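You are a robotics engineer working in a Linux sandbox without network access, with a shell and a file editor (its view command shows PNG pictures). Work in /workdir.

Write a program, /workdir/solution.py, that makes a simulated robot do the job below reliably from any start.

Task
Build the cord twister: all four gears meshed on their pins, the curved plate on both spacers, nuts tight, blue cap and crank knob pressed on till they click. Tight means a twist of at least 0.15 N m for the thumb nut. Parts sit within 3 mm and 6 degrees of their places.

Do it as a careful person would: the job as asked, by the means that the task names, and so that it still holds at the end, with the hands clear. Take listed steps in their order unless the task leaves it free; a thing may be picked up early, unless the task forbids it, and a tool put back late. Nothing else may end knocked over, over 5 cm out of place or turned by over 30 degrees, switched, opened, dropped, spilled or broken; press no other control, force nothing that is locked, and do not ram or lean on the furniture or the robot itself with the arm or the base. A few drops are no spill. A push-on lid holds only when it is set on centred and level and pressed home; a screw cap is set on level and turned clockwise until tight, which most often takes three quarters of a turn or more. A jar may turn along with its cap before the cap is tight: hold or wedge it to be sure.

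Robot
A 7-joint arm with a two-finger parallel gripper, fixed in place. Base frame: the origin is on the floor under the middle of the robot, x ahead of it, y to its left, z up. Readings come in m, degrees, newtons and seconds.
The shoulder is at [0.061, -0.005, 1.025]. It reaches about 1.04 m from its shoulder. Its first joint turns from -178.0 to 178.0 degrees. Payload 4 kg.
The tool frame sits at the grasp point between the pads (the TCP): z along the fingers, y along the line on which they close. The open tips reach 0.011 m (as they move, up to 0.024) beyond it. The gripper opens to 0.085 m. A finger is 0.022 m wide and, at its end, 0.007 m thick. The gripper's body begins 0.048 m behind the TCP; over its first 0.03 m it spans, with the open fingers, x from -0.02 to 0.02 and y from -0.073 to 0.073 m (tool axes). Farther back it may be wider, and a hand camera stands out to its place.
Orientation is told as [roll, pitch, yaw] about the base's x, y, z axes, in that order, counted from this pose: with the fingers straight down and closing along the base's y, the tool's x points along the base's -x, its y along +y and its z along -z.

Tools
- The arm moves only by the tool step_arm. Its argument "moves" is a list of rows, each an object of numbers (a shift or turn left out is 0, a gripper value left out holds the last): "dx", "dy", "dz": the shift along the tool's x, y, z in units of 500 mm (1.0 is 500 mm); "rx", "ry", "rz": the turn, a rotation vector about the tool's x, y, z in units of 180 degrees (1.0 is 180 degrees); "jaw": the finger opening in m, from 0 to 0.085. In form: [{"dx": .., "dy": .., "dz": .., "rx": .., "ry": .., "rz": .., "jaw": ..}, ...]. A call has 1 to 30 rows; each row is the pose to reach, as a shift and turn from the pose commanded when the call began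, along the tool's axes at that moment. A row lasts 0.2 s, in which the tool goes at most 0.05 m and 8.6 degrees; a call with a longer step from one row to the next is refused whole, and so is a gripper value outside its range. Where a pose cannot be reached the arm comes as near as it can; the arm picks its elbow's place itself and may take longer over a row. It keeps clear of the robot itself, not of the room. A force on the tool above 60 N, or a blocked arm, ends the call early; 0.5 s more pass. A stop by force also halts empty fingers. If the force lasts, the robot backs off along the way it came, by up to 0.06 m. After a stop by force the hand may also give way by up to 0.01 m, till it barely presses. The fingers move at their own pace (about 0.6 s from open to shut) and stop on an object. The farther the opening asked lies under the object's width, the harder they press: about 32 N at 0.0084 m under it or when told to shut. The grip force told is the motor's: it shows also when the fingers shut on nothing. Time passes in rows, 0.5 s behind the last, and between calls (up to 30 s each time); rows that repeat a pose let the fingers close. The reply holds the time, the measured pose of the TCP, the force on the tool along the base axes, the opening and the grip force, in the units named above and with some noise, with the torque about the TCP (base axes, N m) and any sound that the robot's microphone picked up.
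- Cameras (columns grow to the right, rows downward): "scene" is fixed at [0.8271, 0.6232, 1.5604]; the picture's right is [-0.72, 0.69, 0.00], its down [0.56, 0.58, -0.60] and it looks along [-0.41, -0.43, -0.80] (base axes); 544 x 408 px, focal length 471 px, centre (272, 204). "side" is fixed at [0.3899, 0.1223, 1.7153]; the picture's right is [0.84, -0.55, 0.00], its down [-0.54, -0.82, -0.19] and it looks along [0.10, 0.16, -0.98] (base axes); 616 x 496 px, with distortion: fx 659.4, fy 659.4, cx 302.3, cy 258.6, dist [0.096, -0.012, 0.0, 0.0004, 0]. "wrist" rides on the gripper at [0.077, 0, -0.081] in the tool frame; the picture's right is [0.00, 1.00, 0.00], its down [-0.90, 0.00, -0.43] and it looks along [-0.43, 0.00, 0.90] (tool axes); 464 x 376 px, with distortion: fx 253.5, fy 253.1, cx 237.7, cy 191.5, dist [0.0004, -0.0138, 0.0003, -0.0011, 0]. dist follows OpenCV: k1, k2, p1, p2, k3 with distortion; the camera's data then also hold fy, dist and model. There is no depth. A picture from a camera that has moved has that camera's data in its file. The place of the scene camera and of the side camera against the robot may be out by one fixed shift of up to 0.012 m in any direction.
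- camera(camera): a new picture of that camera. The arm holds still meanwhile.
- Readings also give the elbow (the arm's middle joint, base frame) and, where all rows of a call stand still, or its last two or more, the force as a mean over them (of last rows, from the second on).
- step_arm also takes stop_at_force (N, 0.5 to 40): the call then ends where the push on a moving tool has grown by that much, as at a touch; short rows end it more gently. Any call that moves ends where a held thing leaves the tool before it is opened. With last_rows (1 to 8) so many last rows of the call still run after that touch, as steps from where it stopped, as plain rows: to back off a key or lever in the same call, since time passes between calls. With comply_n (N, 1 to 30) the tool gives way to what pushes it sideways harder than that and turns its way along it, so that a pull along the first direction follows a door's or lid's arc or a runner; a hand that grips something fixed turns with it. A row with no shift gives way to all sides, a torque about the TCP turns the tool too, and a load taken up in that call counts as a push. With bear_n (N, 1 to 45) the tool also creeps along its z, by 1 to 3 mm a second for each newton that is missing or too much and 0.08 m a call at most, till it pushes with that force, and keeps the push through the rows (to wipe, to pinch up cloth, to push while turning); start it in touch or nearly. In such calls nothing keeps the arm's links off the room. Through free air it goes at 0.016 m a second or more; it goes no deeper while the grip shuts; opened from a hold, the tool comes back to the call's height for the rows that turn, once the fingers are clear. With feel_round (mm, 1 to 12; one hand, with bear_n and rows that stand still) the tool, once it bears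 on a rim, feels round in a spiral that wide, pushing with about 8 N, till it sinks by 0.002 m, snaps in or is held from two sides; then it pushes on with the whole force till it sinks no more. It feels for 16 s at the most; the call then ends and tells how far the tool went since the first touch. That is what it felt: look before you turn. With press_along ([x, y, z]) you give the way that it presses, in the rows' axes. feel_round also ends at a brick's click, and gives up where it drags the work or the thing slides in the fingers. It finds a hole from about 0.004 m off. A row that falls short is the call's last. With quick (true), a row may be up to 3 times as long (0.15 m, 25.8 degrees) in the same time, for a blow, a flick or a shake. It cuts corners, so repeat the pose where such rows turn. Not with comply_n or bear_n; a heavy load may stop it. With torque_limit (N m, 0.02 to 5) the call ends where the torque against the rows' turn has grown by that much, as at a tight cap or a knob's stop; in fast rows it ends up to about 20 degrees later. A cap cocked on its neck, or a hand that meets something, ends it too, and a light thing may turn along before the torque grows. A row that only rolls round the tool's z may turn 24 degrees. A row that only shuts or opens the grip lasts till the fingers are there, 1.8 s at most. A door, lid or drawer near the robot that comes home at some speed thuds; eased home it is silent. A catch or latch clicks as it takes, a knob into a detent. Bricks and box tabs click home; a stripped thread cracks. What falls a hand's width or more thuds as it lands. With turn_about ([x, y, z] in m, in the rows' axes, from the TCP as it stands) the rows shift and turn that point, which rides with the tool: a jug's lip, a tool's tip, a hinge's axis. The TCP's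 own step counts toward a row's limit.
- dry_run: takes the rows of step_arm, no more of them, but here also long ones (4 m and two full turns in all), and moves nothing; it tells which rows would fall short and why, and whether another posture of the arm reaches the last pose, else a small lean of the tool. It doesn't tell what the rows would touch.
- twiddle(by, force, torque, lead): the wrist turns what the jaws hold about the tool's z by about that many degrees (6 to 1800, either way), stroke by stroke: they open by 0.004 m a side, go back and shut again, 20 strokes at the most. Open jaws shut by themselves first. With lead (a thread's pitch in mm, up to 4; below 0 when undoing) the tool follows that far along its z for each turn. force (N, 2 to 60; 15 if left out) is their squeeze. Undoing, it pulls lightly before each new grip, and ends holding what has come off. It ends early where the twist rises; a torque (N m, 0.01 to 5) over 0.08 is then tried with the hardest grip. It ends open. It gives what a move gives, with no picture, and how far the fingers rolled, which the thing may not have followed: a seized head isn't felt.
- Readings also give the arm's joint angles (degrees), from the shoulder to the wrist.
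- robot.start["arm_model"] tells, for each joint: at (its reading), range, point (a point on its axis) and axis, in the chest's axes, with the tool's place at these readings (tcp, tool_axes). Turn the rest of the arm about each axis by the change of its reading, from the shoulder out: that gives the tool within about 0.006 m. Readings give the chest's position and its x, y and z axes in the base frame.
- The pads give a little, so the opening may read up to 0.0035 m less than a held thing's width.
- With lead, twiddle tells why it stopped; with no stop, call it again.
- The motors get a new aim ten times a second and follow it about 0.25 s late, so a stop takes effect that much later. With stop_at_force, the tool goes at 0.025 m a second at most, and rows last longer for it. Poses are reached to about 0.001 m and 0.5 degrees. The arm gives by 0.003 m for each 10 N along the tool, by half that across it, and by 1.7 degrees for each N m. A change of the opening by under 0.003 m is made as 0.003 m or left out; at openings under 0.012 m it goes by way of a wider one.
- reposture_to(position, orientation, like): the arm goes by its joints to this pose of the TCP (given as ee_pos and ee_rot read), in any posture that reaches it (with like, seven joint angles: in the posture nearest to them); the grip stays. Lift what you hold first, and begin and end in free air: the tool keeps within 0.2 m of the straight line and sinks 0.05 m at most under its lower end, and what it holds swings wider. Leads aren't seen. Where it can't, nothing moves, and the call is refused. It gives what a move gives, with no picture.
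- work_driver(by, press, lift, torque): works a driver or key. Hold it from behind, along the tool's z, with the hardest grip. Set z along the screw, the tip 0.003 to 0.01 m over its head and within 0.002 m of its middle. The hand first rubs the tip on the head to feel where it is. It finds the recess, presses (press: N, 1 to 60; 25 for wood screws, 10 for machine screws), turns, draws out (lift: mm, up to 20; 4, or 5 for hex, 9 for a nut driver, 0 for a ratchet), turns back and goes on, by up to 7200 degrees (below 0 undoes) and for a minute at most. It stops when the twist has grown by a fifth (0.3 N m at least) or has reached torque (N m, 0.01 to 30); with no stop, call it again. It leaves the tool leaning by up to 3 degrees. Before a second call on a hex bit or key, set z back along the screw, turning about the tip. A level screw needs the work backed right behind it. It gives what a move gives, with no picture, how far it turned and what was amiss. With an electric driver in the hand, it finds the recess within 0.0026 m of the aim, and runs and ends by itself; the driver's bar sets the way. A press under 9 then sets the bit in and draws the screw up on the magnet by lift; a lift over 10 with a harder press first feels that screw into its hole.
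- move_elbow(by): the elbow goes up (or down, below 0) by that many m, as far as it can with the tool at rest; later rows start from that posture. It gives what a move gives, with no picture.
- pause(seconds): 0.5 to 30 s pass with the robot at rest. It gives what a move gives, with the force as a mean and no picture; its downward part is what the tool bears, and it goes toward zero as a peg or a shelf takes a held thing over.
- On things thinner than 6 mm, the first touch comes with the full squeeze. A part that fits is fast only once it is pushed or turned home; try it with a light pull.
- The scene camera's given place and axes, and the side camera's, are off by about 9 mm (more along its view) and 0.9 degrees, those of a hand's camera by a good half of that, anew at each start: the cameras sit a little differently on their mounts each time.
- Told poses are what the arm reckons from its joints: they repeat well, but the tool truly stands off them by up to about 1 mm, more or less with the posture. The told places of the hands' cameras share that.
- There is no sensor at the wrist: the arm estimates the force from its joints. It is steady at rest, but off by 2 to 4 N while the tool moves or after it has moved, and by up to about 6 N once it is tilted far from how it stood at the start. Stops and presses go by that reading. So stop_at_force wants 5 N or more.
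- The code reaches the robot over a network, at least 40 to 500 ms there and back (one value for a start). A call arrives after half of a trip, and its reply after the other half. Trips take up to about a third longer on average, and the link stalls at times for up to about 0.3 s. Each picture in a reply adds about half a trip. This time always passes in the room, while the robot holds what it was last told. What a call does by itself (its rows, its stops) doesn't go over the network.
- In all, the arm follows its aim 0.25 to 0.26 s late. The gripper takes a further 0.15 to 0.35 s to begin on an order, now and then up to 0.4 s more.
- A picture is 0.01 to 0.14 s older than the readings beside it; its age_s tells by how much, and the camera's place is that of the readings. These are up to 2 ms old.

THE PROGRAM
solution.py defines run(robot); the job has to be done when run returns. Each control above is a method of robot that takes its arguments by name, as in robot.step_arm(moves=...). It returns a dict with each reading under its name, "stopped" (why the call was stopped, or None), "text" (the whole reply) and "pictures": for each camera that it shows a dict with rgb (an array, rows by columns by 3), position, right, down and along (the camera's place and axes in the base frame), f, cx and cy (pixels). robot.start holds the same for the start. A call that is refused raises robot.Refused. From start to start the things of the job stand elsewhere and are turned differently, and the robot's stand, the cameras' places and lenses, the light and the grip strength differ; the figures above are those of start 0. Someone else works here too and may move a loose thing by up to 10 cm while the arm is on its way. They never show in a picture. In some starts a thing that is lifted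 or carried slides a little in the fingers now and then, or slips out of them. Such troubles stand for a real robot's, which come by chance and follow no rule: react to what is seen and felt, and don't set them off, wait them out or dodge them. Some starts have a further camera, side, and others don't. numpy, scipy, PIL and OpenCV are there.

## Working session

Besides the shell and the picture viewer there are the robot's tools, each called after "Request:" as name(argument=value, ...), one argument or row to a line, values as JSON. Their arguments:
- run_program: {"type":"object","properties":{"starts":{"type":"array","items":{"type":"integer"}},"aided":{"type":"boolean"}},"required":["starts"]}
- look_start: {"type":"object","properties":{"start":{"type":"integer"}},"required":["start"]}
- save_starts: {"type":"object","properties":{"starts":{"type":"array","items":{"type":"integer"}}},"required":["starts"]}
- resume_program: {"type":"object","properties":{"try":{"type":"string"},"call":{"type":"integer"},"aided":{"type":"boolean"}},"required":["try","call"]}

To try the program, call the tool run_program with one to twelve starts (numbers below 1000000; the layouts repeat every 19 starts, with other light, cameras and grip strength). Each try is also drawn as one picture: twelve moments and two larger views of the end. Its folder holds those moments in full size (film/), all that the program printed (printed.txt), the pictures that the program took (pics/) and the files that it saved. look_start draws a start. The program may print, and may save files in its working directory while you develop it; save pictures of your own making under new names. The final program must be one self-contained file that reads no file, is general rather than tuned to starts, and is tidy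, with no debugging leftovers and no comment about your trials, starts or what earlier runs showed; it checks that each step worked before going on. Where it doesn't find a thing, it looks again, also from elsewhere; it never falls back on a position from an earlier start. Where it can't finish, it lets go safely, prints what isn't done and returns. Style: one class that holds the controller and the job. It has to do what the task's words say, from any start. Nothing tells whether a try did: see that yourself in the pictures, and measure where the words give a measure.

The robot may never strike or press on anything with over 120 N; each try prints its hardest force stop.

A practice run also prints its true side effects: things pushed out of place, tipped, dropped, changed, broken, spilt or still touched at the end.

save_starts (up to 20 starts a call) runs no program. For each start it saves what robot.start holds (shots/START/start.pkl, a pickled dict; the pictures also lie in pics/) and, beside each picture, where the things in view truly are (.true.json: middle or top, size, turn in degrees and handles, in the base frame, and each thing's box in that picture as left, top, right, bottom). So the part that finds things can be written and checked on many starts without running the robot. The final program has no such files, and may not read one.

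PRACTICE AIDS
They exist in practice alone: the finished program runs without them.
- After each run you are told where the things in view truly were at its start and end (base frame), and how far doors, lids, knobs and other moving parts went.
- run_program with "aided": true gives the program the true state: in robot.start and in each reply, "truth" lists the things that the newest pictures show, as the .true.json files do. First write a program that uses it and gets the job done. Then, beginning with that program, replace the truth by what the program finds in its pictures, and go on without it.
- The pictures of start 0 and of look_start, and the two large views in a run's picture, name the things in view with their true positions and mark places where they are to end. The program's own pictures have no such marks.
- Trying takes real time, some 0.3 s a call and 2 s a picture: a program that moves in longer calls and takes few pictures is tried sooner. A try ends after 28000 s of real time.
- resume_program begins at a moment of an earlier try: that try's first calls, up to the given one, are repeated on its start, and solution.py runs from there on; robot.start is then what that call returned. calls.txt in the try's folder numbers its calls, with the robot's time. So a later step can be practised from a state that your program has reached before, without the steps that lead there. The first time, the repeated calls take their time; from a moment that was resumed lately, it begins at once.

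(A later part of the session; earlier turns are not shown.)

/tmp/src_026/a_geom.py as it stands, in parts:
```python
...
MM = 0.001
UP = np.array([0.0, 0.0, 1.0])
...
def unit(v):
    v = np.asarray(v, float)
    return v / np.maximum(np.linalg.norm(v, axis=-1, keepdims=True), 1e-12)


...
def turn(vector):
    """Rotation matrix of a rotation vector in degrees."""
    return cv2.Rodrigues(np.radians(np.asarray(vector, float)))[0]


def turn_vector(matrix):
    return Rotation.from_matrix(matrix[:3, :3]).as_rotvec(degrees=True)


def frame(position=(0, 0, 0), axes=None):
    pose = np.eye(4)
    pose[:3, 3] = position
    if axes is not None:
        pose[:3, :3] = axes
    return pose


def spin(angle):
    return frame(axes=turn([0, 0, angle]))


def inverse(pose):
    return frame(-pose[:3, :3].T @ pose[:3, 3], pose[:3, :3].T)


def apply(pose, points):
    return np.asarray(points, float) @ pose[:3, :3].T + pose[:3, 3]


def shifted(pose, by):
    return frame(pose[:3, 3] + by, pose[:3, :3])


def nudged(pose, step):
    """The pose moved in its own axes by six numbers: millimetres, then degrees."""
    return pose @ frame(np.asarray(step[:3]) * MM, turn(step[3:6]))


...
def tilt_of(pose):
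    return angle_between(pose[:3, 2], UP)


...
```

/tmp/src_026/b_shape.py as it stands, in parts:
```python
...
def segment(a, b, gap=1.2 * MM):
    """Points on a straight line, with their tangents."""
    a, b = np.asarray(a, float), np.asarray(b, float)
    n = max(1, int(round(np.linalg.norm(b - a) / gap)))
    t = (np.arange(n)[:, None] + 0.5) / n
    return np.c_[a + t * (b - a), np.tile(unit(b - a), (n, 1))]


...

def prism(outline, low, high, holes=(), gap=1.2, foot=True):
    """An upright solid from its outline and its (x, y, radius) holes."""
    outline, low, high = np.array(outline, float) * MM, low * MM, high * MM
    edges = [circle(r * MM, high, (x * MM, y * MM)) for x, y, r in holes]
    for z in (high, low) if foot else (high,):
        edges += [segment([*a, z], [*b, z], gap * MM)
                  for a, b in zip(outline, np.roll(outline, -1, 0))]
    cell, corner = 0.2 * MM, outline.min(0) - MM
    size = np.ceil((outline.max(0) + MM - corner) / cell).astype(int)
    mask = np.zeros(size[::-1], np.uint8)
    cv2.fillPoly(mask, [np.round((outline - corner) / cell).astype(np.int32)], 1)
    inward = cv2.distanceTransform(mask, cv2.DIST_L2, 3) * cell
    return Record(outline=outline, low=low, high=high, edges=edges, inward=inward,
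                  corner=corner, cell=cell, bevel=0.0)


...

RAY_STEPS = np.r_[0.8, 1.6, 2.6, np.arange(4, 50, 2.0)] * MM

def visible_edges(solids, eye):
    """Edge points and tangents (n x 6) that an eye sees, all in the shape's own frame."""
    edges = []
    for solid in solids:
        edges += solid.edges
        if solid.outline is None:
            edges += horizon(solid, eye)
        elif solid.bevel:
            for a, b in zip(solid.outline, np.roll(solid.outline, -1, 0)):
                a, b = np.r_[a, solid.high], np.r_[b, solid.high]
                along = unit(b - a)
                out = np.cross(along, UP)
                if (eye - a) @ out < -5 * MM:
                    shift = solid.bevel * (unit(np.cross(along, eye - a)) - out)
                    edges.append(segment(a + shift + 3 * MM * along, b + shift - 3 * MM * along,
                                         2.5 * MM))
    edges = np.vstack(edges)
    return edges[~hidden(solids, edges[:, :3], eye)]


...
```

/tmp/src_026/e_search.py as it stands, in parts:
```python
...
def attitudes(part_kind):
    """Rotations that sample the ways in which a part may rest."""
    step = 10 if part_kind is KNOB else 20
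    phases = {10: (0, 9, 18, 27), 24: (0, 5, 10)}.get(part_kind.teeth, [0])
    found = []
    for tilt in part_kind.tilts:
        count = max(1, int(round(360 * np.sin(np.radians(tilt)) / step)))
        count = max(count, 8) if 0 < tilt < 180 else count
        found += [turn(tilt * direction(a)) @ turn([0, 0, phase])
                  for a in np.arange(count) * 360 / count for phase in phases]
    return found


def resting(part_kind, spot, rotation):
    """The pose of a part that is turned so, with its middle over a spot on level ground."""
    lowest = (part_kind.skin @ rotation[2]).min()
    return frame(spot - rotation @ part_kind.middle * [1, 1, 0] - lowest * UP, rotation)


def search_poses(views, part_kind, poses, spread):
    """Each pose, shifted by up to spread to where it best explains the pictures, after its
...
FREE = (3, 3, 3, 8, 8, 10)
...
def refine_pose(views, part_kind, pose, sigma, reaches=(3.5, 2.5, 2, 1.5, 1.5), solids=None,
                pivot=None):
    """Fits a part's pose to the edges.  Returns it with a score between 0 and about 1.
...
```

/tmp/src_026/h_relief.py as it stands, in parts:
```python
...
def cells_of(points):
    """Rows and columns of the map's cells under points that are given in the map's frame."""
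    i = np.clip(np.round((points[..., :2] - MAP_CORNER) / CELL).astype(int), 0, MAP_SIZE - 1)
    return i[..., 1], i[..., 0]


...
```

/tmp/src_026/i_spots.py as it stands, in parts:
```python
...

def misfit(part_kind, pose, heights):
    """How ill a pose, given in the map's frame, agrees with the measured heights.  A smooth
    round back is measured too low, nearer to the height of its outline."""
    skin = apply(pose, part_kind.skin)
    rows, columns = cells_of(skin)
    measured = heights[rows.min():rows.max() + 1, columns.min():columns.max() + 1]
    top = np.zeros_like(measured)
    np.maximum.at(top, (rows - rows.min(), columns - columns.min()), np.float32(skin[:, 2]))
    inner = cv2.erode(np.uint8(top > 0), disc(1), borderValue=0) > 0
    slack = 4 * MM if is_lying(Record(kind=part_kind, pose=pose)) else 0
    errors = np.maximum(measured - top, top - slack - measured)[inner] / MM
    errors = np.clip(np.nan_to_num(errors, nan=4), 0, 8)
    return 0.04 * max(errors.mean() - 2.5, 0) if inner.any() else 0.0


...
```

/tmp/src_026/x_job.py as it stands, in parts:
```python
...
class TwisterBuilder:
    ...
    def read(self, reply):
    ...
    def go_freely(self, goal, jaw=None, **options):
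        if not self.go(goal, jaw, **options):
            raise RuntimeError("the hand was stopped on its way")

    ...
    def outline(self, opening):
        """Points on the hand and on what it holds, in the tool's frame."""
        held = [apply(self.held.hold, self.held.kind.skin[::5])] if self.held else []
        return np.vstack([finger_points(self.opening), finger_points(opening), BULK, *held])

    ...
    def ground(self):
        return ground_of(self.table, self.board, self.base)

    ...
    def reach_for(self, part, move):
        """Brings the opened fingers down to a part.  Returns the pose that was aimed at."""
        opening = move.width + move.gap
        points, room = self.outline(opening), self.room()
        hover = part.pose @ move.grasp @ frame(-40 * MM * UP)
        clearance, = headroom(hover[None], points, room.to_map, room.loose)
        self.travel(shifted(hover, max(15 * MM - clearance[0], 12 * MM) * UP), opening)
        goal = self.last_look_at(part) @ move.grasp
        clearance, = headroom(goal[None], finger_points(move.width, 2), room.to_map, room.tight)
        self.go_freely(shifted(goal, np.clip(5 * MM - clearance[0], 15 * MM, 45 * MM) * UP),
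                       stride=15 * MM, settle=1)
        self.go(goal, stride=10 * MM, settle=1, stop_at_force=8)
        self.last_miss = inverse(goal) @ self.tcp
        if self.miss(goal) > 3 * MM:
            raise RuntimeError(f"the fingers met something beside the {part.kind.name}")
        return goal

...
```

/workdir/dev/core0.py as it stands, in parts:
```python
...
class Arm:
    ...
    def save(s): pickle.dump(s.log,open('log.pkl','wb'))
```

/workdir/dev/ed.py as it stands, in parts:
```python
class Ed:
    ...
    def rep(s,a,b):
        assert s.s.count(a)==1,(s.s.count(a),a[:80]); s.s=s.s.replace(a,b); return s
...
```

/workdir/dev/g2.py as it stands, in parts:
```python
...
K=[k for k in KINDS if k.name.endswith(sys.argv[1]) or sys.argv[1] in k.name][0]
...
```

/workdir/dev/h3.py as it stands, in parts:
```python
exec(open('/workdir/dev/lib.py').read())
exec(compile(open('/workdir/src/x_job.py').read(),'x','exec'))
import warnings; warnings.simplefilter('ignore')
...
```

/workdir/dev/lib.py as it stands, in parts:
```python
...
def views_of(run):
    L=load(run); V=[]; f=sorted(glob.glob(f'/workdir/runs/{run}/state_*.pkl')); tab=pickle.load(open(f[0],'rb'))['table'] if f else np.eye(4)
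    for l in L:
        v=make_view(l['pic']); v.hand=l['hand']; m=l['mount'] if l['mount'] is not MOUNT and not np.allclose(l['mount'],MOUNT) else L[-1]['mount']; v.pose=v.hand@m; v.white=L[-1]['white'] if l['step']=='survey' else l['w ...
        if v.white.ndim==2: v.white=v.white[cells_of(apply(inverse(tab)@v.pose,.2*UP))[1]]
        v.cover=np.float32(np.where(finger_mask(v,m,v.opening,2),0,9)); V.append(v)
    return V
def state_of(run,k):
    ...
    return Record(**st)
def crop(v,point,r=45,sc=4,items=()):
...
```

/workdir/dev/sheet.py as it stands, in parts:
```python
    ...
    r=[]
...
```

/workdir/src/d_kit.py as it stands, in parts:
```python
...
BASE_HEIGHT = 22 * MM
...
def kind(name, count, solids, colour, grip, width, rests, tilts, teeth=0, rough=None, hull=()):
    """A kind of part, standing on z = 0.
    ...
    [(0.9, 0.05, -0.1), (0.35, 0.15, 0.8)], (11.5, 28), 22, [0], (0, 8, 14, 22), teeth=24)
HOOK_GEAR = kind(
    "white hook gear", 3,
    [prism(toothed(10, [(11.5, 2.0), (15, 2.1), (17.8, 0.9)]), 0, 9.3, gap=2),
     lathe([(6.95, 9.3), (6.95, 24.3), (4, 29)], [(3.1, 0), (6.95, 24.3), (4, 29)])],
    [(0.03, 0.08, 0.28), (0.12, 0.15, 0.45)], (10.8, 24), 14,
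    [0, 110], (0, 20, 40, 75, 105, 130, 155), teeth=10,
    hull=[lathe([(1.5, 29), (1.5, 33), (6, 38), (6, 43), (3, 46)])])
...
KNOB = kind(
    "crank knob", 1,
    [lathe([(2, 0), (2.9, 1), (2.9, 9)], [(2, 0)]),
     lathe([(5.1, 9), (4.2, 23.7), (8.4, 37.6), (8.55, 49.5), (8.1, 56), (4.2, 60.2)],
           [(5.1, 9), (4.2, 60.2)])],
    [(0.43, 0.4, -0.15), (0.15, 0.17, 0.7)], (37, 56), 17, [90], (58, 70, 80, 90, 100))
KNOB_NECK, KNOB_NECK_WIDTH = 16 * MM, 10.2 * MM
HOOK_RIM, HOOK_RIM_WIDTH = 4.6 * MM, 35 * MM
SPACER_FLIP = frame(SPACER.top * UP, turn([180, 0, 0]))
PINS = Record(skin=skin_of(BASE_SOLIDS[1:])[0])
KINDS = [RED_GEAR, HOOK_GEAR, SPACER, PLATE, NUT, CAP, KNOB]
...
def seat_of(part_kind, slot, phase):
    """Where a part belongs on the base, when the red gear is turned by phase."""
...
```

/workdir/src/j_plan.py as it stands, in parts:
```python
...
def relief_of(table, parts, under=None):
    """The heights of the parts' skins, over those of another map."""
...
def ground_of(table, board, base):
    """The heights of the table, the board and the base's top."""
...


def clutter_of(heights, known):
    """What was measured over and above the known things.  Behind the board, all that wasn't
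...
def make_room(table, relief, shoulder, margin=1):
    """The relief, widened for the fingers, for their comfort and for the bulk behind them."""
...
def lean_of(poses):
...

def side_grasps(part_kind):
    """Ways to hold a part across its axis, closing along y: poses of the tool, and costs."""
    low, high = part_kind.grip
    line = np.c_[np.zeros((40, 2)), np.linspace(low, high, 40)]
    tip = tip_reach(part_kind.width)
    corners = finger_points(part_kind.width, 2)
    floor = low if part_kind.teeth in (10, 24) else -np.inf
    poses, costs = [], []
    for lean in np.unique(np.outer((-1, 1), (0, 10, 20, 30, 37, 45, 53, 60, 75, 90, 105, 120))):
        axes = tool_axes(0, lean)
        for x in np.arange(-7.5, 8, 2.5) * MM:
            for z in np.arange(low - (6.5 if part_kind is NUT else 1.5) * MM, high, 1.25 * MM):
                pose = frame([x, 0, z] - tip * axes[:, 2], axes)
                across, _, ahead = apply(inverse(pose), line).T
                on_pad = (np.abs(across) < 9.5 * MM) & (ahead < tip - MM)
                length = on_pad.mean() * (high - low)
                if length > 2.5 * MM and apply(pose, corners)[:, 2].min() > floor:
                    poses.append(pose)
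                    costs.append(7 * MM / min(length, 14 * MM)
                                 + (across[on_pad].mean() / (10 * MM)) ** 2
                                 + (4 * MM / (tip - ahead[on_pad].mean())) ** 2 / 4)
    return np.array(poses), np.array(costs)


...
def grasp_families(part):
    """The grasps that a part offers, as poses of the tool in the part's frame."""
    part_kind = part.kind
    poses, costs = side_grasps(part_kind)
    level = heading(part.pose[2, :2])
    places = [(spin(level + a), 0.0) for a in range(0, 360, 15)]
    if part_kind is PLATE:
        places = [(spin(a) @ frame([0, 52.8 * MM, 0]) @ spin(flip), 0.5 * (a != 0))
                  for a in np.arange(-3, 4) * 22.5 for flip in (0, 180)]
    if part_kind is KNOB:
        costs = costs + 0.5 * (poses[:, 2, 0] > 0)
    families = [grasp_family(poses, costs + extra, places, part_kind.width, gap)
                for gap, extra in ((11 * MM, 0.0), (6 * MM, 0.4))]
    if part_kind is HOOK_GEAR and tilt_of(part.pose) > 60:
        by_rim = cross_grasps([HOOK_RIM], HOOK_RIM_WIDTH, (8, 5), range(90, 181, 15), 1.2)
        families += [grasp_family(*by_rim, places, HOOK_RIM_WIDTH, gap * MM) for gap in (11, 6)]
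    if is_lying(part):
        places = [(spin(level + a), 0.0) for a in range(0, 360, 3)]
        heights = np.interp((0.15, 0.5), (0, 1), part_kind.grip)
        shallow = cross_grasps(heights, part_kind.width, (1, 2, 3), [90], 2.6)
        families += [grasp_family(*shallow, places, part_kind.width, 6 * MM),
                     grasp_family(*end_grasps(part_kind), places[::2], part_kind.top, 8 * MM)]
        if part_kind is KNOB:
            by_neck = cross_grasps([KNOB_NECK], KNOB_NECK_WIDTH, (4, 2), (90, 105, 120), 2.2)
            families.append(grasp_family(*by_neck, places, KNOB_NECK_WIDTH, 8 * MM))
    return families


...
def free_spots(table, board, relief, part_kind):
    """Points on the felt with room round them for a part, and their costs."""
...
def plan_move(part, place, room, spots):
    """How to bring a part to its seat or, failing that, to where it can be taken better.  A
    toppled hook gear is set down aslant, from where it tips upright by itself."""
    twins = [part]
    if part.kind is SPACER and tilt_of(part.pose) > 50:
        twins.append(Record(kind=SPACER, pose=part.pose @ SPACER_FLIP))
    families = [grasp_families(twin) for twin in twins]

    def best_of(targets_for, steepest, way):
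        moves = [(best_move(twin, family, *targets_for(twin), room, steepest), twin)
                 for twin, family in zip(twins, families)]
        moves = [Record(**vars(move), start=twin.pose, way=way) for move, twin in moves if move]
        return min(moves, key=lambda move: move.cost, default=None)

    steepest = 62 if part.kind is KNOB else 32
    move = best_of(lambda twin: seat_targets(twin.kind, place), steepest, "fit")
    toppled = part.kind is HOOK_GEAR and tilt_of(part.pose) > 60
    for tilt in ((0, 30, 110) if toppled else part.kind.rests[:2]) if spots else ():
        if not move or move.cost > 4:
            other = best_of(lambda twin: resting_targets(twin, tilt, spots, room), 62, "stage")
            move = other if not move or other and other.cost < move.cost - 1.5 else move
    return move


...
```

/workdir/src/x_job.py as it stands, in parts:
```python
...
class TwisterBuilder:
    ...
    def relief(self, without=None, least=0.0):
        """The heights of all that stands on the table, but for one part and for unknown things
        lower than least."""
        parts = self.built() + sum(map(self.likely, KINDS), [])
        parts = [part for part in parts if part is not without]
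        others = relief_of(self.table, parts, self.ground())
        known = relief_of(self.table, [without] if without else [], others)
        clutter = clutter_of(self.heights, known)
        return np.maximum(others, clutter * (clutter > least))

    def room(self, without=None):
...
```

View /workdir/v/a.png

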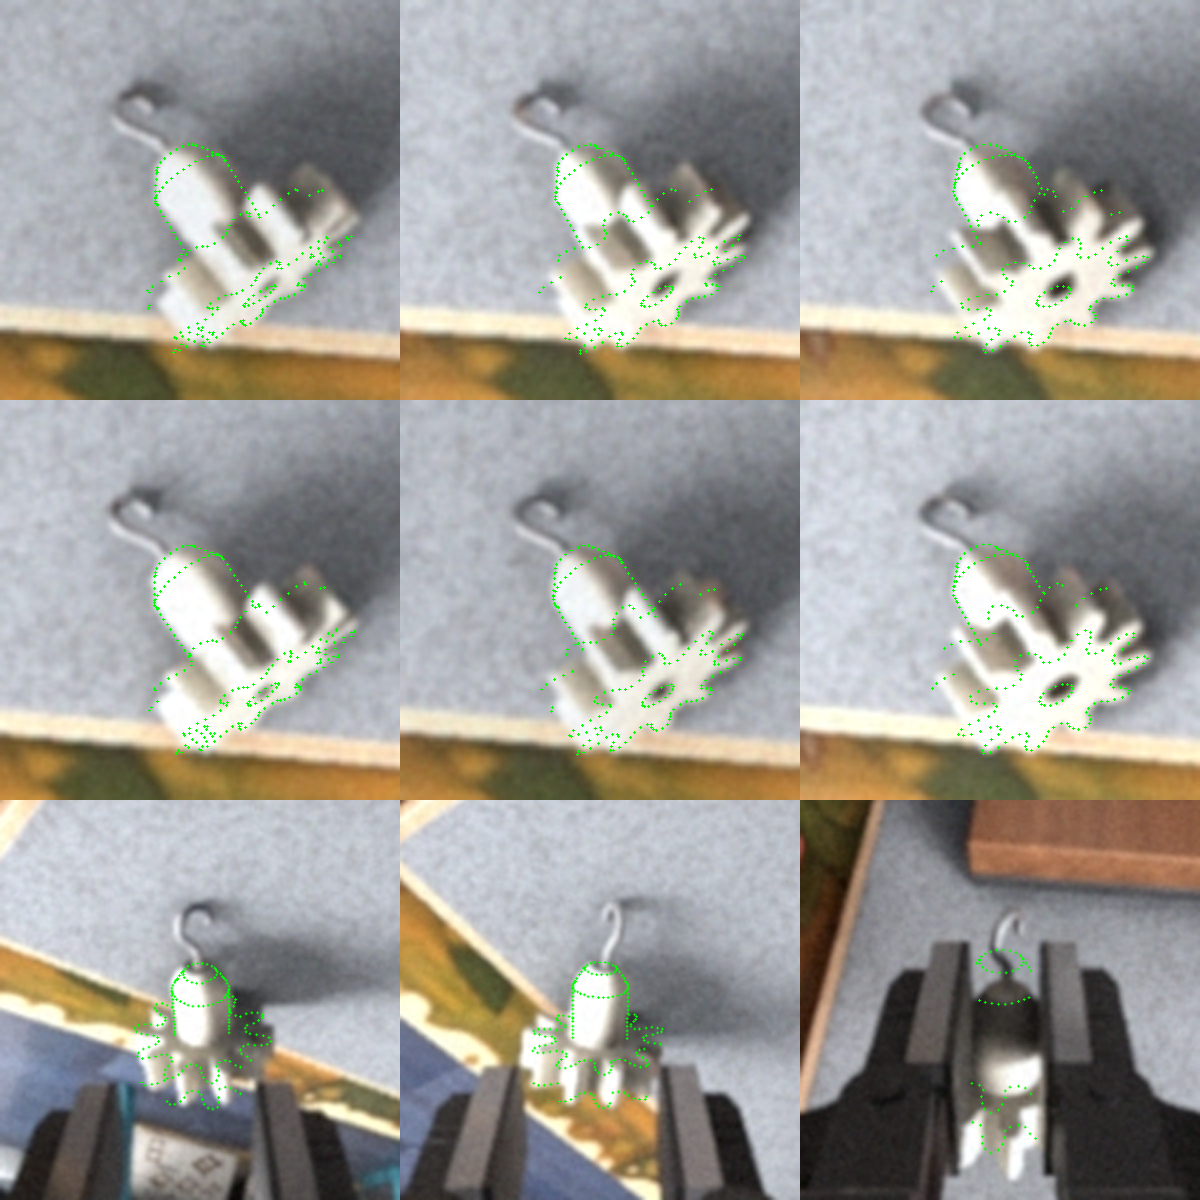

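View /workdir/v/b.png

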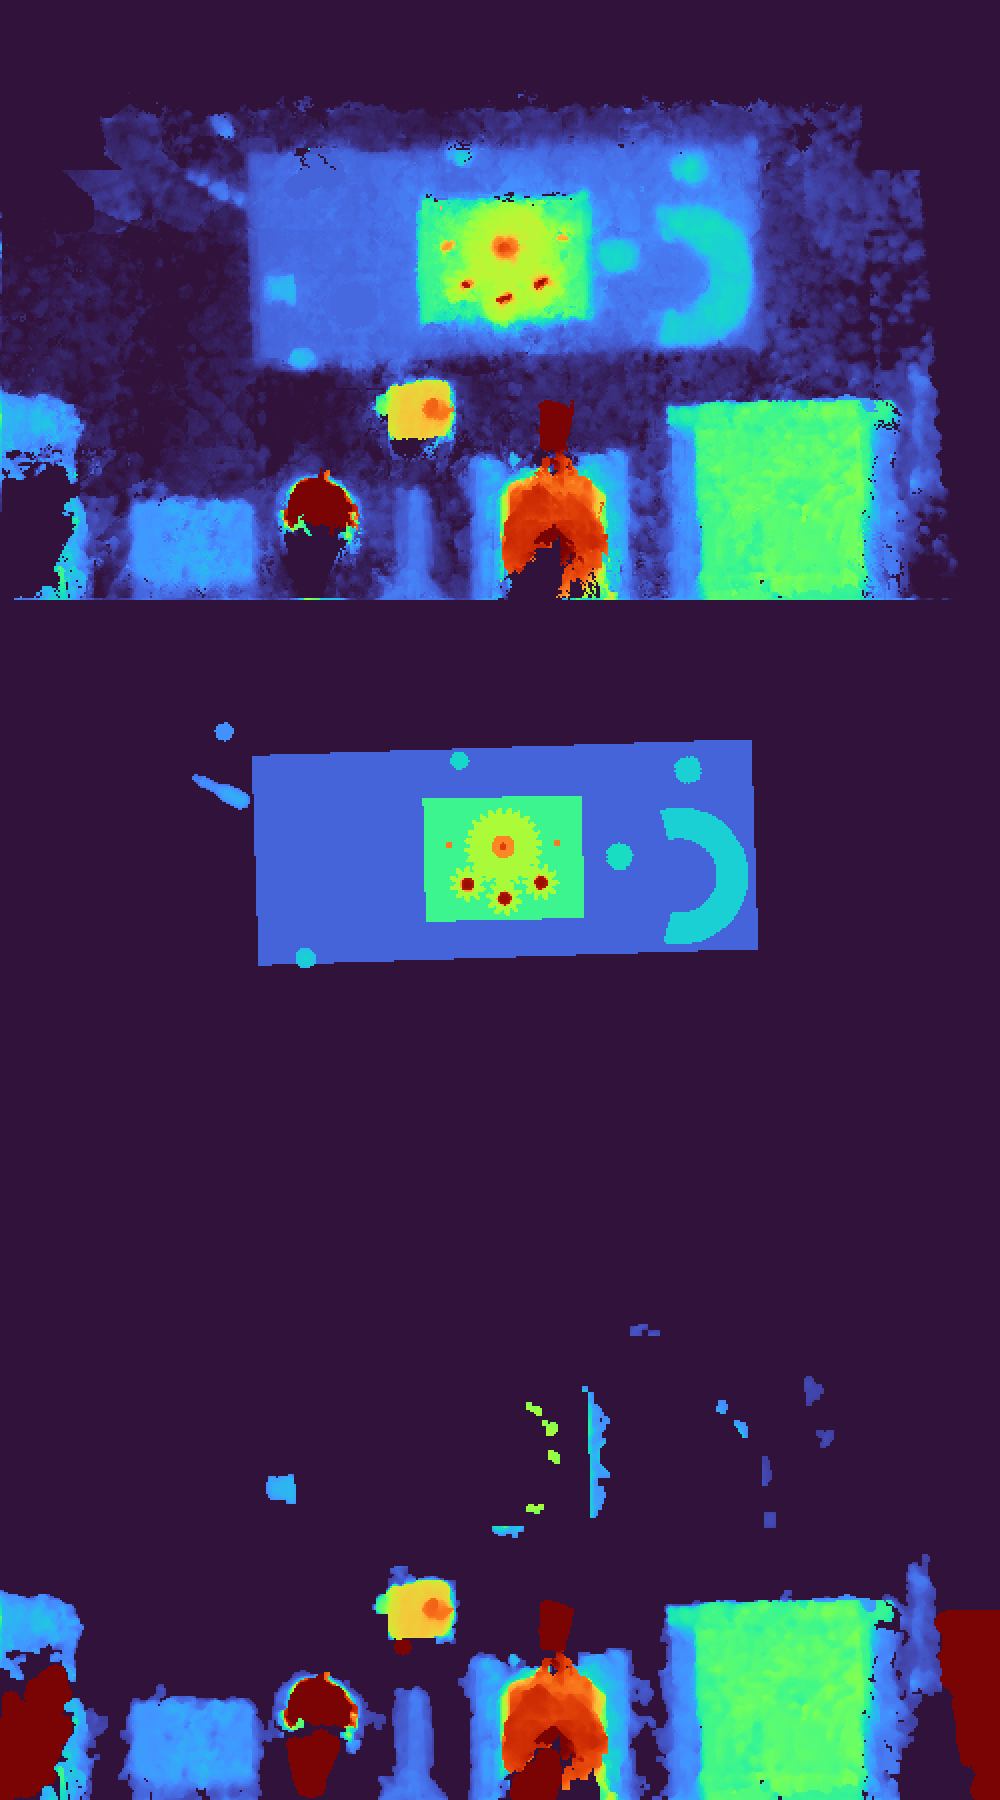

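```bash
cd /workdir && export OMP_NUM_THREADS=1 && cat src/c_vision.py | sed -n 40,120p; python3 - <<'EOF'
exec(open('/workdir/dev/ed.py').read())
with Ed('src/b_shape.py') as e:
    e.rep('''RAY_STEPS = ''','''def upright_horizon(solid, eye):
    """The upright edges at which a prism's side turns away from an eye that is near its level."""
    sides = np.roll(solid.outline, -1, 0) - solid.outline
    facing = ((eye[:2] - solid.outline) * sides[:, ::-1]) @ (1, -1) > 0
    convex = (np.roll(sides, 1, 0) * sides[:, ::-1]) @ (1, -1) > 0
    level = abs(unit(eye)[2]) < 0.7
    return [segment([*corner, solid.low], [*corner, solid.high])
            for corner in solid.outline[(facing != np.roll(facing, 1)) & convex & level]]


RAY_STEPS = ''')
    e.rep('''                                         2.5 * MM))
    edges = np.vstack(edges)''','''                                         2.5 * MM))
        elif solid.ribbed:
            edges += upright_horizon(solid, eye)
    edges = np.vstack(edges)''')
    e.rep("holes=(), gap=1.2, foot=True):","holes=(), gap=1.2, ribbed=False):")
    e.rep("for z in (high, low) if foot else (high,):","for z in (high, low):")
    e.rep("cell=cell, bevel=0.0)","cell=cell, bevel=0.0, ribbed=ribbed)")
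with Ed('src/d_kit.py') as e:
    e.rep("0, 9.3, gap=2),","0, 9.3, gap=2, ribbed=True),")
EOF
grep -n "foot=" src/*.py
python3 dev/g2.py hook 027_start318 2>&1 | tail -3
```

```text
        i = np.clip(np.round(uv).astype(int), 0, size - 1)
        seen &= view.cover[i[..., 1], i[..., 0]] > depth
    return seen


def disc(radius):
    return cv2.getStructuringElement(cv2.MORPH_ELLIPSE, (2 * int(radius) + 1,) * 2)


def covered(view, parts):
    """A copy of the view in which these parts hide what lies behind them."""
    depth = np.full(view.cover.shape, 9, np.float32)
    for part in parts:
        local = apply(inverse(view.pose) @ part.pose, part.kind.skin)
        uv = np.round(pixels(view, local)).astype(int)
        inner = ((uv >= 0) & (uv < depth.shape[::-1])).all(1)
        np.minimum.at(depth, (uv[inner, 1], uv[inner, 0]), local[inner, 2] + 3 * MM)
    return Record(**{**vars(view), "cover": np.minimum(view.cover, cv2.erode(depth, disc(3)))})


def trace(view, local, edges):
    """Pixels and unit normals of edge points; local is the shape's pose seen from the camera."""
    points = apply(local, edges[:, :3])
    uv = pixels(view, points)
    along = pixels(view, points + 0.1 * MM * edges[:, 3:] @ local[:3, :3].T) - uv
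    return uv, unit(along) @ [[0, 1], [-1, 0]]


def seek_edges(view, uv, normal, reach):
    """Offset along each normal of the best edge within reach, and that edge's contrast."""
    offsets = np.arange(-np.ceil(reach) - 1.5, np.ceil(reach) + 1.6, 0.5)
    spots = uv[:, None] + offsets[:, None] * normal[:, None]
    side = (normal @ [[0, 0.7], [-0.7, 0]])[:, None]
    colour = (sample(view.rgb, spots + side) + sample(view.rgb, spots - side)) / 2
    change = np.linalg.norm(colour[:, 4:] - colour[:, :-4], axis=2)
    offsets, mid = offsets[3:-3], change[:, 1:-1]
    contrast = mid / (colour.mean((1, 2))[:, None] + 40)
    peak = (mid >= change[:, :-2]) & (mid >= change[:, 2:])
    merit = peak * np.sqrt(contrast) * np.exp(-0.5 * (offsets / (0.7 * reach)) ** 2)
    rows, best = np.arange(len(uv)), merit.argmax(1)
    left, top, right = (change[rows, best + k] for k in range(3))
    fine = np.clip(0.25 * (right - left) / np.maximum(2 * top - left - right, 1e-6), -0.25, 0.25)
    return offsets[best] + fine, contrast[rows, best] * peak[rows, best]


def fit_edges(layout, values, sigma, reaches=(5, 3.5, 2.5, 2, 1.5, 1.5), prior=None):
    """Adjusts the values until the shapes' edges lie on the pictures' edges.

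    layout(values) lists (view, solids, pose of the solids seen from the camera).  sigma holds
    the values near the prior.  Returns the values and, for each entry, the share of edge
    points that found an edge.
    """
    values, sigma = np.array(values, float), np.asarray(sigma, float)
    prior = values.copy() if prior is None else np.asarray(prior, float)
    for reach in reaches:
        entries = layout(values)
        moved = [layout(values + 0.02 * row) for row in np.eye(len(values))]
        normal_matrix, gradient = np.diag(1 / sigma ** 2), (prior - values) / sigma ** 2
        shares = []
        for k, (view, solids, local) in enumerate(entries):
            edges = visible_edges(solids, inverse(local)[:3, 3])
            uv, normal = trace(view, local, edges)
            seen = in_sight(view, uv, apply(local, edges[:, :3])[:, 2])
            if seen.sum() < 8:
                shares.append(np.nan)
                continue
            edges, uv, normal = edges[seen], uv[seen], normal[seen]
            offset, contrast = seek_edges(view, uv, normal, reach)
            slope = np.zeros((len(uv), len(values)))
            for j, other in enumerate(moved):
                if not np.array_equal(other[k][2], local):
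                    step = pixels(view, apply(other[k][2], edges[:, :3])) - uv
                    slope[:, j] = (step * normal).sum(1) / 0.02
            trust = contrast ** 2 / (contrast ** 2 + 0.13 ** 2)
            weight = trust / (1 + (offset / (0.4 * reach)) ** 2)
            normal_matrix += slope.T @ (slope * weight[:, None])
            gradient += slope.T @ (weight * offset)
            shares.append(np.mean(trust * np.exp(-0.5 * (offset / 0.7) ** 2)))
        values += 1.3 * np.linalg.solve(normal_matrix, gradient)
    return values, np.array(shares)

027_start318 p2 0.90 t148/149 e3.2 | p7 0.41 t110/113 e3.2 | p29 0.45 t110/113 e2.2 | p48 0.45 t110/113 e2.7 | !!p71 0.39 t68/110 e38.3 | p76 0.63 t0/0 e2.7
```

```bash
cd /workdir && export OMP_NUM_THREADS=1 && cat > dev/g4.py <<'EOF'
exec(open('/workdir/dev/lib.py').read())
from PIL import Image
V=views_of('027_start318'); ims=[]; K=HOOK_GEAR
for last in (7,29,48,71):
    W=V[last-2:last+1]; P0=V[last].l['found'][1]
    F=[refine_pose(W,K,P0@spin(a),FREE) for a in range(0,36,4)]
    print(last,['%.2f/%.0f'%(s,tilt_of(p)) for p,s in F]); P=max(F,key=lambda f:f[1])[0]
    c=apply(P,[0,0,.012])
    if last in(7,71):
        for v in W: ims.append(crop(v,c,36,6,[(K.solids,P)]))
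        for v in W[:0]: ims.append(crop(v,c,36,6))
ims=[cv2.resize(i,(500,500)) for i in ims]
Image.fromarray(np.vstack([np.hstack(ims[k:k+3]) for k in (0,3)])).save('/workdir/v/a.png')
EOF
python3 dev/g4.py
```

```text
7 ['0.43/109', '0.43/110', '0.43/110', '0.46/111', '0.45/112', '0.45/111', '0.44/110', '0.41/110', '0.43/110']
29 ['0.42/109', '0.42/109', '0.41/109', '0.39/110', '0.39/110', '0.38/110', '0.36/109', '0.42/110', '0.42/109']
48 ['0.50/112', '0.64/113', '0.65/113', '0.62/113', '0.48/112', '0.47/110', '0.46/110', '0.44/109', '0.46/111']
71 ['0.42/112', '0.41/112', '0.39/110', '0.37/110', '0.37/110', '0.38/110', '0.37/109', '0.42/111', '0.41/112']
```

View /workdir/v/a.png

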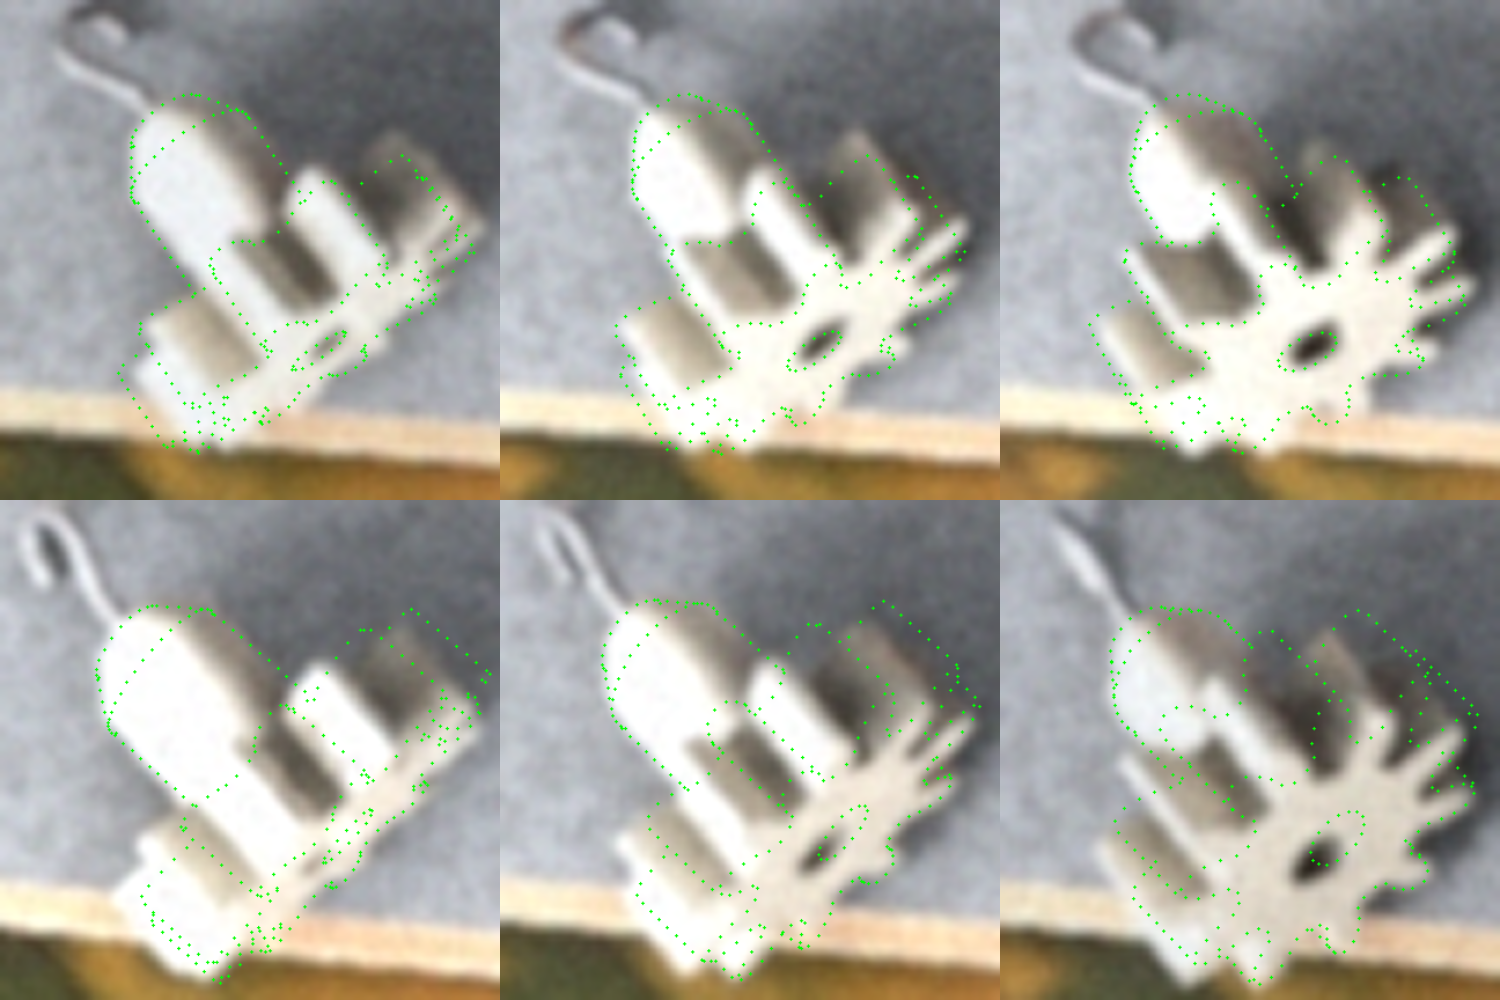

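```bash
cd /workdir && export OMP_NUM_THREADS=1 && python3 - <<'EOF'
exec(open('/workdir/dev/ed.py').read())
with Ed('src/d_kit.py') as e:
    e.rep("[0, 110], (0, 20, 40, 75, 105, 130, 155)","[0, 112], (0, 20, 40, 70, 92, 112, 133, 155)")
with Ed('src/j_plan.py') as e:
    e.rep("(0, 30, 110)","(0, 30, 112)")
EOF
python3 dev/g2.py hook 027_start318; cat > dev/g5.py <<'EOF'
exec(open('/workdir/dev/lib.py').read())
V=views_of('027_start318'); K=HOOK_GEAR; st=state_of('027_start318',3)
for last in (7,29,48,71):
    W=V[last-2:last+1]; P0=V[last].l['found'][1]; t0=time.time()
    pivot=frame(apply(P0,K.middle))
    near=[nudged(pivot,[0,0,0,*a])@inverse(pivot)@P0@spin(b) for a in product((0,),(0,),(-12,-6,0,6,12)) for b in range(0,36,6)]
    S=search_poses(W,K,near,(5*MM,5*MM,3*MM))
    F=[(s,)+refine_pose(W,K,p,FREE) for s,p in S[:4]]
    print(last,['%.2f %.2f/%.0f'%(s0,s,tilt_of(p)) for s0,p,s in F],time.time()-t0, (F[0][1][:3,3]-P0[:3,3])*1e3, turn_vector(F[0][1]@inverse(P0)))
EOF
python3 dev/g5.py
```

```text
027_start318 p2 0.90 t148/149 e3.2 | p7 0.62 t112/113 e2.5 | p29 0.63 t112/113 e2.3 | p48 0.62 t112/113 e2.3 | p71 0.47 t112/110 e4.4 | p76 0.63 t0/0 e2.7
7 ['0.80 0.63/114', '0.77 0.63/113', '0.77 0.63/114', '0.75 0.59/114'] 0.2635669708251953 [2.67 0.44 0.75] [-1.96 12.56  1.66]
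29 ['0.82 0.64/113', '0.77 0.64/113', '0.77 0.64/113', '0.76 0.64/113'] 0.2664189338684082 [-4.04  0.95  0.5 ] [ -3.75  11.78 -16.24]
48 ['0.79 0.65/113', '0.78 0.65/113', '0.76 0.59/114', '0.76 0.64/113'] 0.2610926628112793 [1.56 0.36 0.26] [-2.51  8.49  0.84]
71 ['0.83 0.60/111', '0.79 0.53/111', '0.78 0.60/111', '0.77 0.60/111'] 0.26097702980041504 [-3.71 -0.1   1.37] [ -1.87  12.99 -15.04]
```

```bash
cd /workdir && export OMP_NUM_THREADS=1 && python3 - <<'EOF'
exec(open('/workdir/dev/ed.py').read())
with Ed('src/e_search.py') as e:
    e.rep("""    step = 10 if part_kind is KNOB else 20
""","")
    e.rep("""        count = max(1, int(round(360""","""        step = 10 if part_kind is KNOB or tilt == HOOK_LYING else 20
        count = max(1, int(round(360""")
with Ed('src/d_kit.py') as e:
    e.rep("[0, 112], (0, 20, 40, 70, 92, 112, 133, 155)","[0, HOOK_LYING], (0, 20, 40, 70, 92, HOOK_LYING, 133, 155)")
    e.rep("""HOOK_RIM, HOOK_RIM_WIDTH = 4.6 * MM, 35 * MM
""","")
    e.rep("""HOOK_GEAR = kind(""","""HOOK_LYING, HOOK_RIM, HOOK_RIM_WIDTH = 112, 4.6 * MM, 35 * MM
HOOK_GEAR = kind(""")
with Ed('src/j_plan.py') as e:
    e.rep("(0, 30, 112)","(0, 30, HOOK_LYING)")
    e.rep('''def side_grasps(part_kind):
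    """Ways to hold a part across its axis, closing along y: poses of the tool, and costs."""
''','''def side_grasps(part_kind, tilt):
    """Ways to hold a part across its axis, closing along y: poses of the tool, and costs.  On
    their way down the fingers have to pass a gear's teeth, which may overhang."""
''')
    e.rep("""    floor = low if part_kind.teeth in (10, 24) else -np.inf
""","""    overhang = part_kind.radius * np.tan(np.radians(np.clip(tilt - 90, 0, 80)))
    floor = low + overhang if part_kind.teeth in (10, 24) else -np.inf
""")
    e.rep("""(4 * MM / (tip - ahead[on_pad].mean())) ** 2 / 4)
    return np.array(poses), np.array(costs)""","""(4 * MM / (tip - ahead[on_pad].mean())) ** 2 / 4)
    return np.reshape(poses, (-1, 4, 4)), np.array(costs)""")
    e.rep("side_grasps(part_kind)\n    level","side_grasps(part_kind, tilt_of(part.pose))\n    level")
with Ed('src/x_job.py') as e:
    e.rep('''        lower than least."""''','''        lower than least; on the base, any part would stand out farther than a gear's blur."""''')
    e.rep("""        return np.maximum(others, clutter * (clutter > least))
""","""        least = np.maximum(least, (self.ground() + 12 * MM) * (self.ground() > BASE_HEIGHT))
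        return np.maximum(others, clutter * (clutter > least))
""")
EOF
python3 dev/g2.py hook 027_start318
cat > dev/g6.py <<'EOF'
exec(open('/workdir/dev/lib.py').read())
st=state_of('027_start318',4); K=HOOK_GEAR; SHO=np.array([.06,0,1.025])
built=[Record(kind=PINS,pose=st.base)]+[Record(kind=p.kind,pose=st.base@seat_of(p.kind,p.slot,st.phase)) for p in st.fitted[:3]]
likely=sum([[p for p in st.loose if p.kind is Q][:Q.count] for Q in KINDS[2:]],[])
g=ground_of(st.table,st.board,st.base); known=relief_of(st.table,built+likely,g); cl=clutter_of(st.heights,relief_of(st.table,[Record(kind=K,pose=st.base@seat_of(K,2,st.phase))],known)); cl=cl*(cl>(g+12*MM)*(g>BASE_HEIGHT))
room=make_room(st.table,np.maximum(known,cl),SHO); spots=free_spots(st.table,st.board,room.bare,K); place=st.base@seat_of(K,2,st.phase)
rng=np.random.default_rng(0)
for n in range(24):
    while True:
        q=np.r_[rng.uniform(-.33,.33),rng.uniform(-.15,.13),0]; R=turn([0,0,rng.uniform(0,360)])@turn([rng.choice([92,112,112,112]),0,0])
        pose=resting(K,q+g[cells_of(q)]*UP,R); sk=apply(pose,K.skin)
        if (sk[:,2]-room.bare[cells_of(sk)]).min()>-1*MM: break
    part=Record(kind=K,pose=st.table@pose); out=[]; t0=time.time()
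    for _ in range(5):
        m=plan_move(part,place,room,spots)
        if not m: out.append('NONE'); break
        out.append('%s t%d w%d c%.1f %d>%d'%(m.way,tilt_of(m.target)+.5,m.width*1e3,m.cost,lean_of(part.pose@m.grasp),lean_of(m.target@m.grasp)))
        if m.way=='fit' or tilt_of(m.target)<50: break
        part=Record(kind=K,pose=m.target)
    print((q[:2]*1e3).round(),'t%d'%tilt_of(pose),' | '.join(out),'%.0fs'%(time.time()-t0),flush=True)
EOF
python3 dev/g6.py
```

```text
027_start318 p2 0.90 t148/149 e3.2 | p7 0.62 t112/113 e2.5 | p29 0.63 t112/113 e2.3 | p48 0.62 t112/113 e2.3 | p71 0.60 t112/110 e2.7 | p76 0.63 t0/0 e2.7
[207. 106.] t92 NONE 0s
[151.   2.] t112 stage t112 w35 c3.3 15>15 | stage t30 w35 c3.7 21>59 0s
[-328.   90.] t112 stage t30 w35 c4.0 21>60 0s
[ 152. -101.] t92 stage t0 w14 c2.5 39>52 0s
[-132.  -32.] t112 stage t30 w35 c3.8 21>60 0s
[-241.   52.] t111 stage t112 w35 c1.6 7>7 | stage t30 w35 c3.7 22>59 0s
[-125.  -14.] t92 stage t0 w14 c2.5 39>53 0s
[ 62. -55.] t112 stage t30 w35 c3.7 22>59 0s
[-180.   24.] t112 stage t30 w35 c3.8 21>59 0s
[292. -48.] t92 stage t0 w14 c2.6 54>36 0s
[ 85. 110.] t112 stage t112 w35 c2.6 26>26 | stage t30 w35 c3.7 22>59 0s
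[-56.  56.] t112 stage t30 w35 c3.7 21>60 0s
[ 309. -146.] t92 stage t0 w14 c2.5 54>36 0s
[ 302. -108.] t112 stage t30 w35 c3.7 21>59 0s
[199. 109.] t92 NONE 0s
[153.  22.] t92 stage t0 w14 c3.0 39>52 0s
[ 145. -146.] t92 stage t0 w14 c2.7 32>59 0s
[ 283. -131.] t112 stage t30 w35 c3.8 21>59 0s
[ 83. 119.] t112 NONE 0s
[-62. 105.] t92 stage t30 w14 c2.7 16>45 0s
[ -89. -128.] t92 stage t0 w14 c3.8 56>36 0s
[-149.   47.] t112 stage t30 w35 c3.8 21>59 0s
[ 241. -133.] t92 stage t30 w14 c2.3 2>60 0s
[-126.  -74.] t112 stage t30 w35 c3.7 21>60 0s
```

```bash
cd /workdir && export OMP_NUM_THREADS=1 && python3 - <<'EOF'
exec(open('/workdir/dev/ed.py').read())
with Ed('src/j_plan.py') as e:
    e.rep('''def side_grasps(part_kind, tilt):
    """Ways to hold a part across its axis, closing along y: poses of the tool, and costs.  On
    their way down the fingers have to pass a gear's teeth, which may overhang."""
''','''def side_grasps(part_kind):
    """Ways to hold a part across its axis, closing along y: poses of the tool, and costs."""
''')
    e.rep("""    overhang = part_kind.radius * np.tan(np.radians(np.clip(tilt - 90, 0, 80)))
    floor = low + overhang if part_kind.teeth in (10, 24) else -np.inf
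""","""    floor = low if part_kind.teeth in (10, 24) else -np.inf
""")
    e.rep("np.reshape(poses, (-1, 4, 4)), np.array(costs)","np.array(poses), np.array(costs)")
    e.rep("side_grasps(part_kind, tilt_of(part.pose))","side_grasps(part_kind)")
    e.rep("    if part_kind is HOOK_GEAR and tilt_of(part.pose) > 60:\n","    if is_toppled(part):\n")
    e.rep("""    toppled = part.kind is HOOK_GEAR and tilt_of(part.pose) > 60
    for tilt in ((0, 30, HOOK_LYING) if toppled else part.kind.rests[:2]) if spots else ():
""","""    tilts = (0, 30, HOOK_LYING) if is_toppled(part) else part.kind.rests[:2]
    for tilt in tilts if spots else ():
""")
with Ed('src/i_spots.py') as e:
    e.rep('''def misfit(''','''def is_toppled(part):
    return part.kind is HOOK_GEAR and tilt_of(part.pose) > 60


def misfit(''')
with Ed('src/x_job.py') as e:
    e.rep('''        """Brings the opened fingers down to a part.  Returns the pose that was aimed at."""''',
          '''        """Brings the opened fingers down to a part; lengthwise, where teeth may overhang them.
        Returns the pose that was aimed at."""''')
    e.rep("""        self.go_freely(shifted(goal, np.clip(5 * MM - clearance[0], 15 * MM, 45 * MM) * UP),
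                       stride=15 * MM, settle=1)
""","""        back = -1.5 * goal[:3, 2] if is_toppled(part) else UP
        self.go_freely(shifted(goal, np.clip(5 * MM - clearance[0], 15 * MM, 45 * MM) * back),
                       stride=15 * MM, settle=1)
""")
EOF
python3 dev/g6.py | head -14; (python3 dev/g2.py hook $(cd runs; ls -d 026_*) > /tmp/a.txt & python3 dev/g2.py hook $(cd runs; ls -d 025_*) > /tmp/b.txt; wait; cat /tmp/a.txt /tmp/b.txt)
```

```text
[207. 106.] t92 NONE 0s
[151.   2.] t112 stage t112 w35 c3.3 15>15 | stage t0 w14 c4.0 59>52 0s
[-328.   90.] t112 stage t0 w14 c3.8 59>52 0s
[ 152. -101.] t92 stage t0 w14 c2.5 32>59 0s
[-132.  -32.] t112 stage t0 w14 c3.9 59>53 0s
[-241.   52.] t111 stage t112 w35 c1.6 7>7 | stage t30 w14 c2.2 37>44 0s
[-125.  -14.] t92 stage t0 w14 c2.5 39>53 0s
[ 62. -55.] t112 stage t30 w14 c3.5 26>61 0s
[-180.   24.] t112 stage t0 w14 c3.8 59>52 0s
[292. -48.] t92 stage t0 w14 c2.6 32>59 0s
[ 85. 110.] t112 stage t112 w35 c2.6 26>26 | stage t0 w14 c3.8 59>52 0s
[-56.  56.] t112 stage t30 w14 c2.3 21>60 0s
[ 309. -146.] t92 stage t0 w14 c2.5 54>36 0s
[ 302. -108.] t112 stage t0 w14 c3.8 59>52 0s
026_start230 p30 0.79 t0/0 e0.8 | p39 0.73 t23/23 e0.3 | p48 0.72 t0/0 e1.1
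026_start241 p30 0.76 t0/0 e2.0 | p39 0.81 t0/0 e1.1 | p48 0.72 t0/0 e1.2
026_start304 p30 0.78 t0/0 e0.3 | p39 0.82 t0/0 e1.5 | p48 0.73 t26/27 e0.7
026_start318 p30 0.77 t0/0 e2.8 | !!p50 0.07 t93/24 e3.8 | p69 0.71 t0/0 e3.3 | p78 0.78 t0/0 e3.0 | p87 0.90 t148/149 e3.3 | p121 0.88 t148/149 e3.1 | p140 0.91 t148/149 e3.5 | p160 0.91 t148/149 e3.3 | p180 0.88 t148/149 e3.3 | p219 0.89 t148/149 e3.4 | p242 0.85 t148/149 e3.4 | p262 0.88 t148/149 e3.1
026_start320 p47 0.67 t20/20 e0.8 | p56 0.81 t0/0 e1.3 | p65 0.78 t0/0 e1.3
026_start321 p30 0.78 t0/0 e1.1 | p39 0.75 t0/0 e0.7 | p48 0.62 t21/22 e1.2
026_start322 p30 0.74 t22/22 e1.1 | p39 0.72 t27/28 e1.4 | p48 0.68 t0/0 e1.1
026_start324 p30 0.84 t0/0 e0.8 | p39 0.78 t0/0 e1.2 | p48 0.75 t0/0 e1.5
026_start337 p30 0.71 t25/24 e3.0 | p39 0.86 t0/0 e0.7 | p48 0.86 t0/0 e1.6
026_start339 p30 0.62 t0/0 e1.8 | p61 0.71 t0/0 e2.4 | p92 0.62 t19/20 e1.2
026_start356 p30 0.77 t25/24 e1.1 | p39 0.78 t0/0 e0.5 | p48 0.77 t0/0 e0.5
026_start375 p46 0.75 t25/24 e0.5 | p55 0.79 t0/0 e1.0 | p64 0.78 t0/0 e0.6
025_start301 p30 0.73 t19/20 e2.0 | p58 0.64 t0/0 e2.3 | p67 0.85 t0/0 e2.1
025_start304 p30 0.76 t0/0 e0.7 | p39 0.78 t0/0 e0.9 | p48 0.71 t26/27 e0.6
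025_start312 p30 0.86 t0/0 e0.6 | p39 0.77 t0/0 e1.4 | p48 0.84 t0/0 e1.4
025_start313 p30 0.78 t0/0 e0.7 | p39 0.76 t22/22 e1.0 | p48 0.69 t0/0 e0.5
025_start314 p30 0.76 t23/23 e0.8 | p39 0.72 t23/23 e0.9 | p48 0.80 t0/0 e2.0
025_start315 p30 0.81 t0/0 e2.0 | p39 0.79 t0/0 e1.7 | p48 0.80 t0/0 e1.6
025_start316 p30 0.79 t0/0 e1.0 | p39 0.76 t0/0 e0.9 | p48 0.73 t0/0 e1.3
025_start317 p30 0.75 t0/0 e1.9 | p39 0.25 t0/0 e2.1 | p58 0.77 t0/0 e1.4 | p67 0.77 t0/0 e2.1
025_start318 p30 0.73 t0/0 e2.7 | p39 0.70 t25/24 e1.4 | p48 0.79 t0/0 e2.9
025_start320 p30 0.68 t20/20 e1.3 | p39 0.77 t0/0 e1.5 | p48 0.85 t0/0 e1.5
025_start323 p30 0.65 t0/0 e0.5 | p39 0.73 t0/0 e1.1 | p48 0.61 t26/26 e0.7
025_start339 p30 0.63 t0/0 e1.6 | p39 0.76 t0/0 e0.2 | p67 0.64 t19/20 e0.6Traceback (most recent call last):
  File "/workdir/dev/g6.py", line 20, in <module>
    print((q[:2]*1e3).round(),'t%d'%tilt_of(pose),' | '.join(out),'%.0fs'%(time.time()-t0),flush=True)
    ~~~~~^^^^^^^^^^^^^^^^^^^^^^^^^^^^^^^^^^^^^^^^^^^^^^^^^^^^^^^^^^^^^^^^^^^^^^^^^^^^^^^^^^^^^^^^^^^^^
BrokenPipeError: [Errno 32] Broken pipe
Exception ignored on flushing sys.stdout:
BrokenPipeError: [Errno 32] Broken pipe
```

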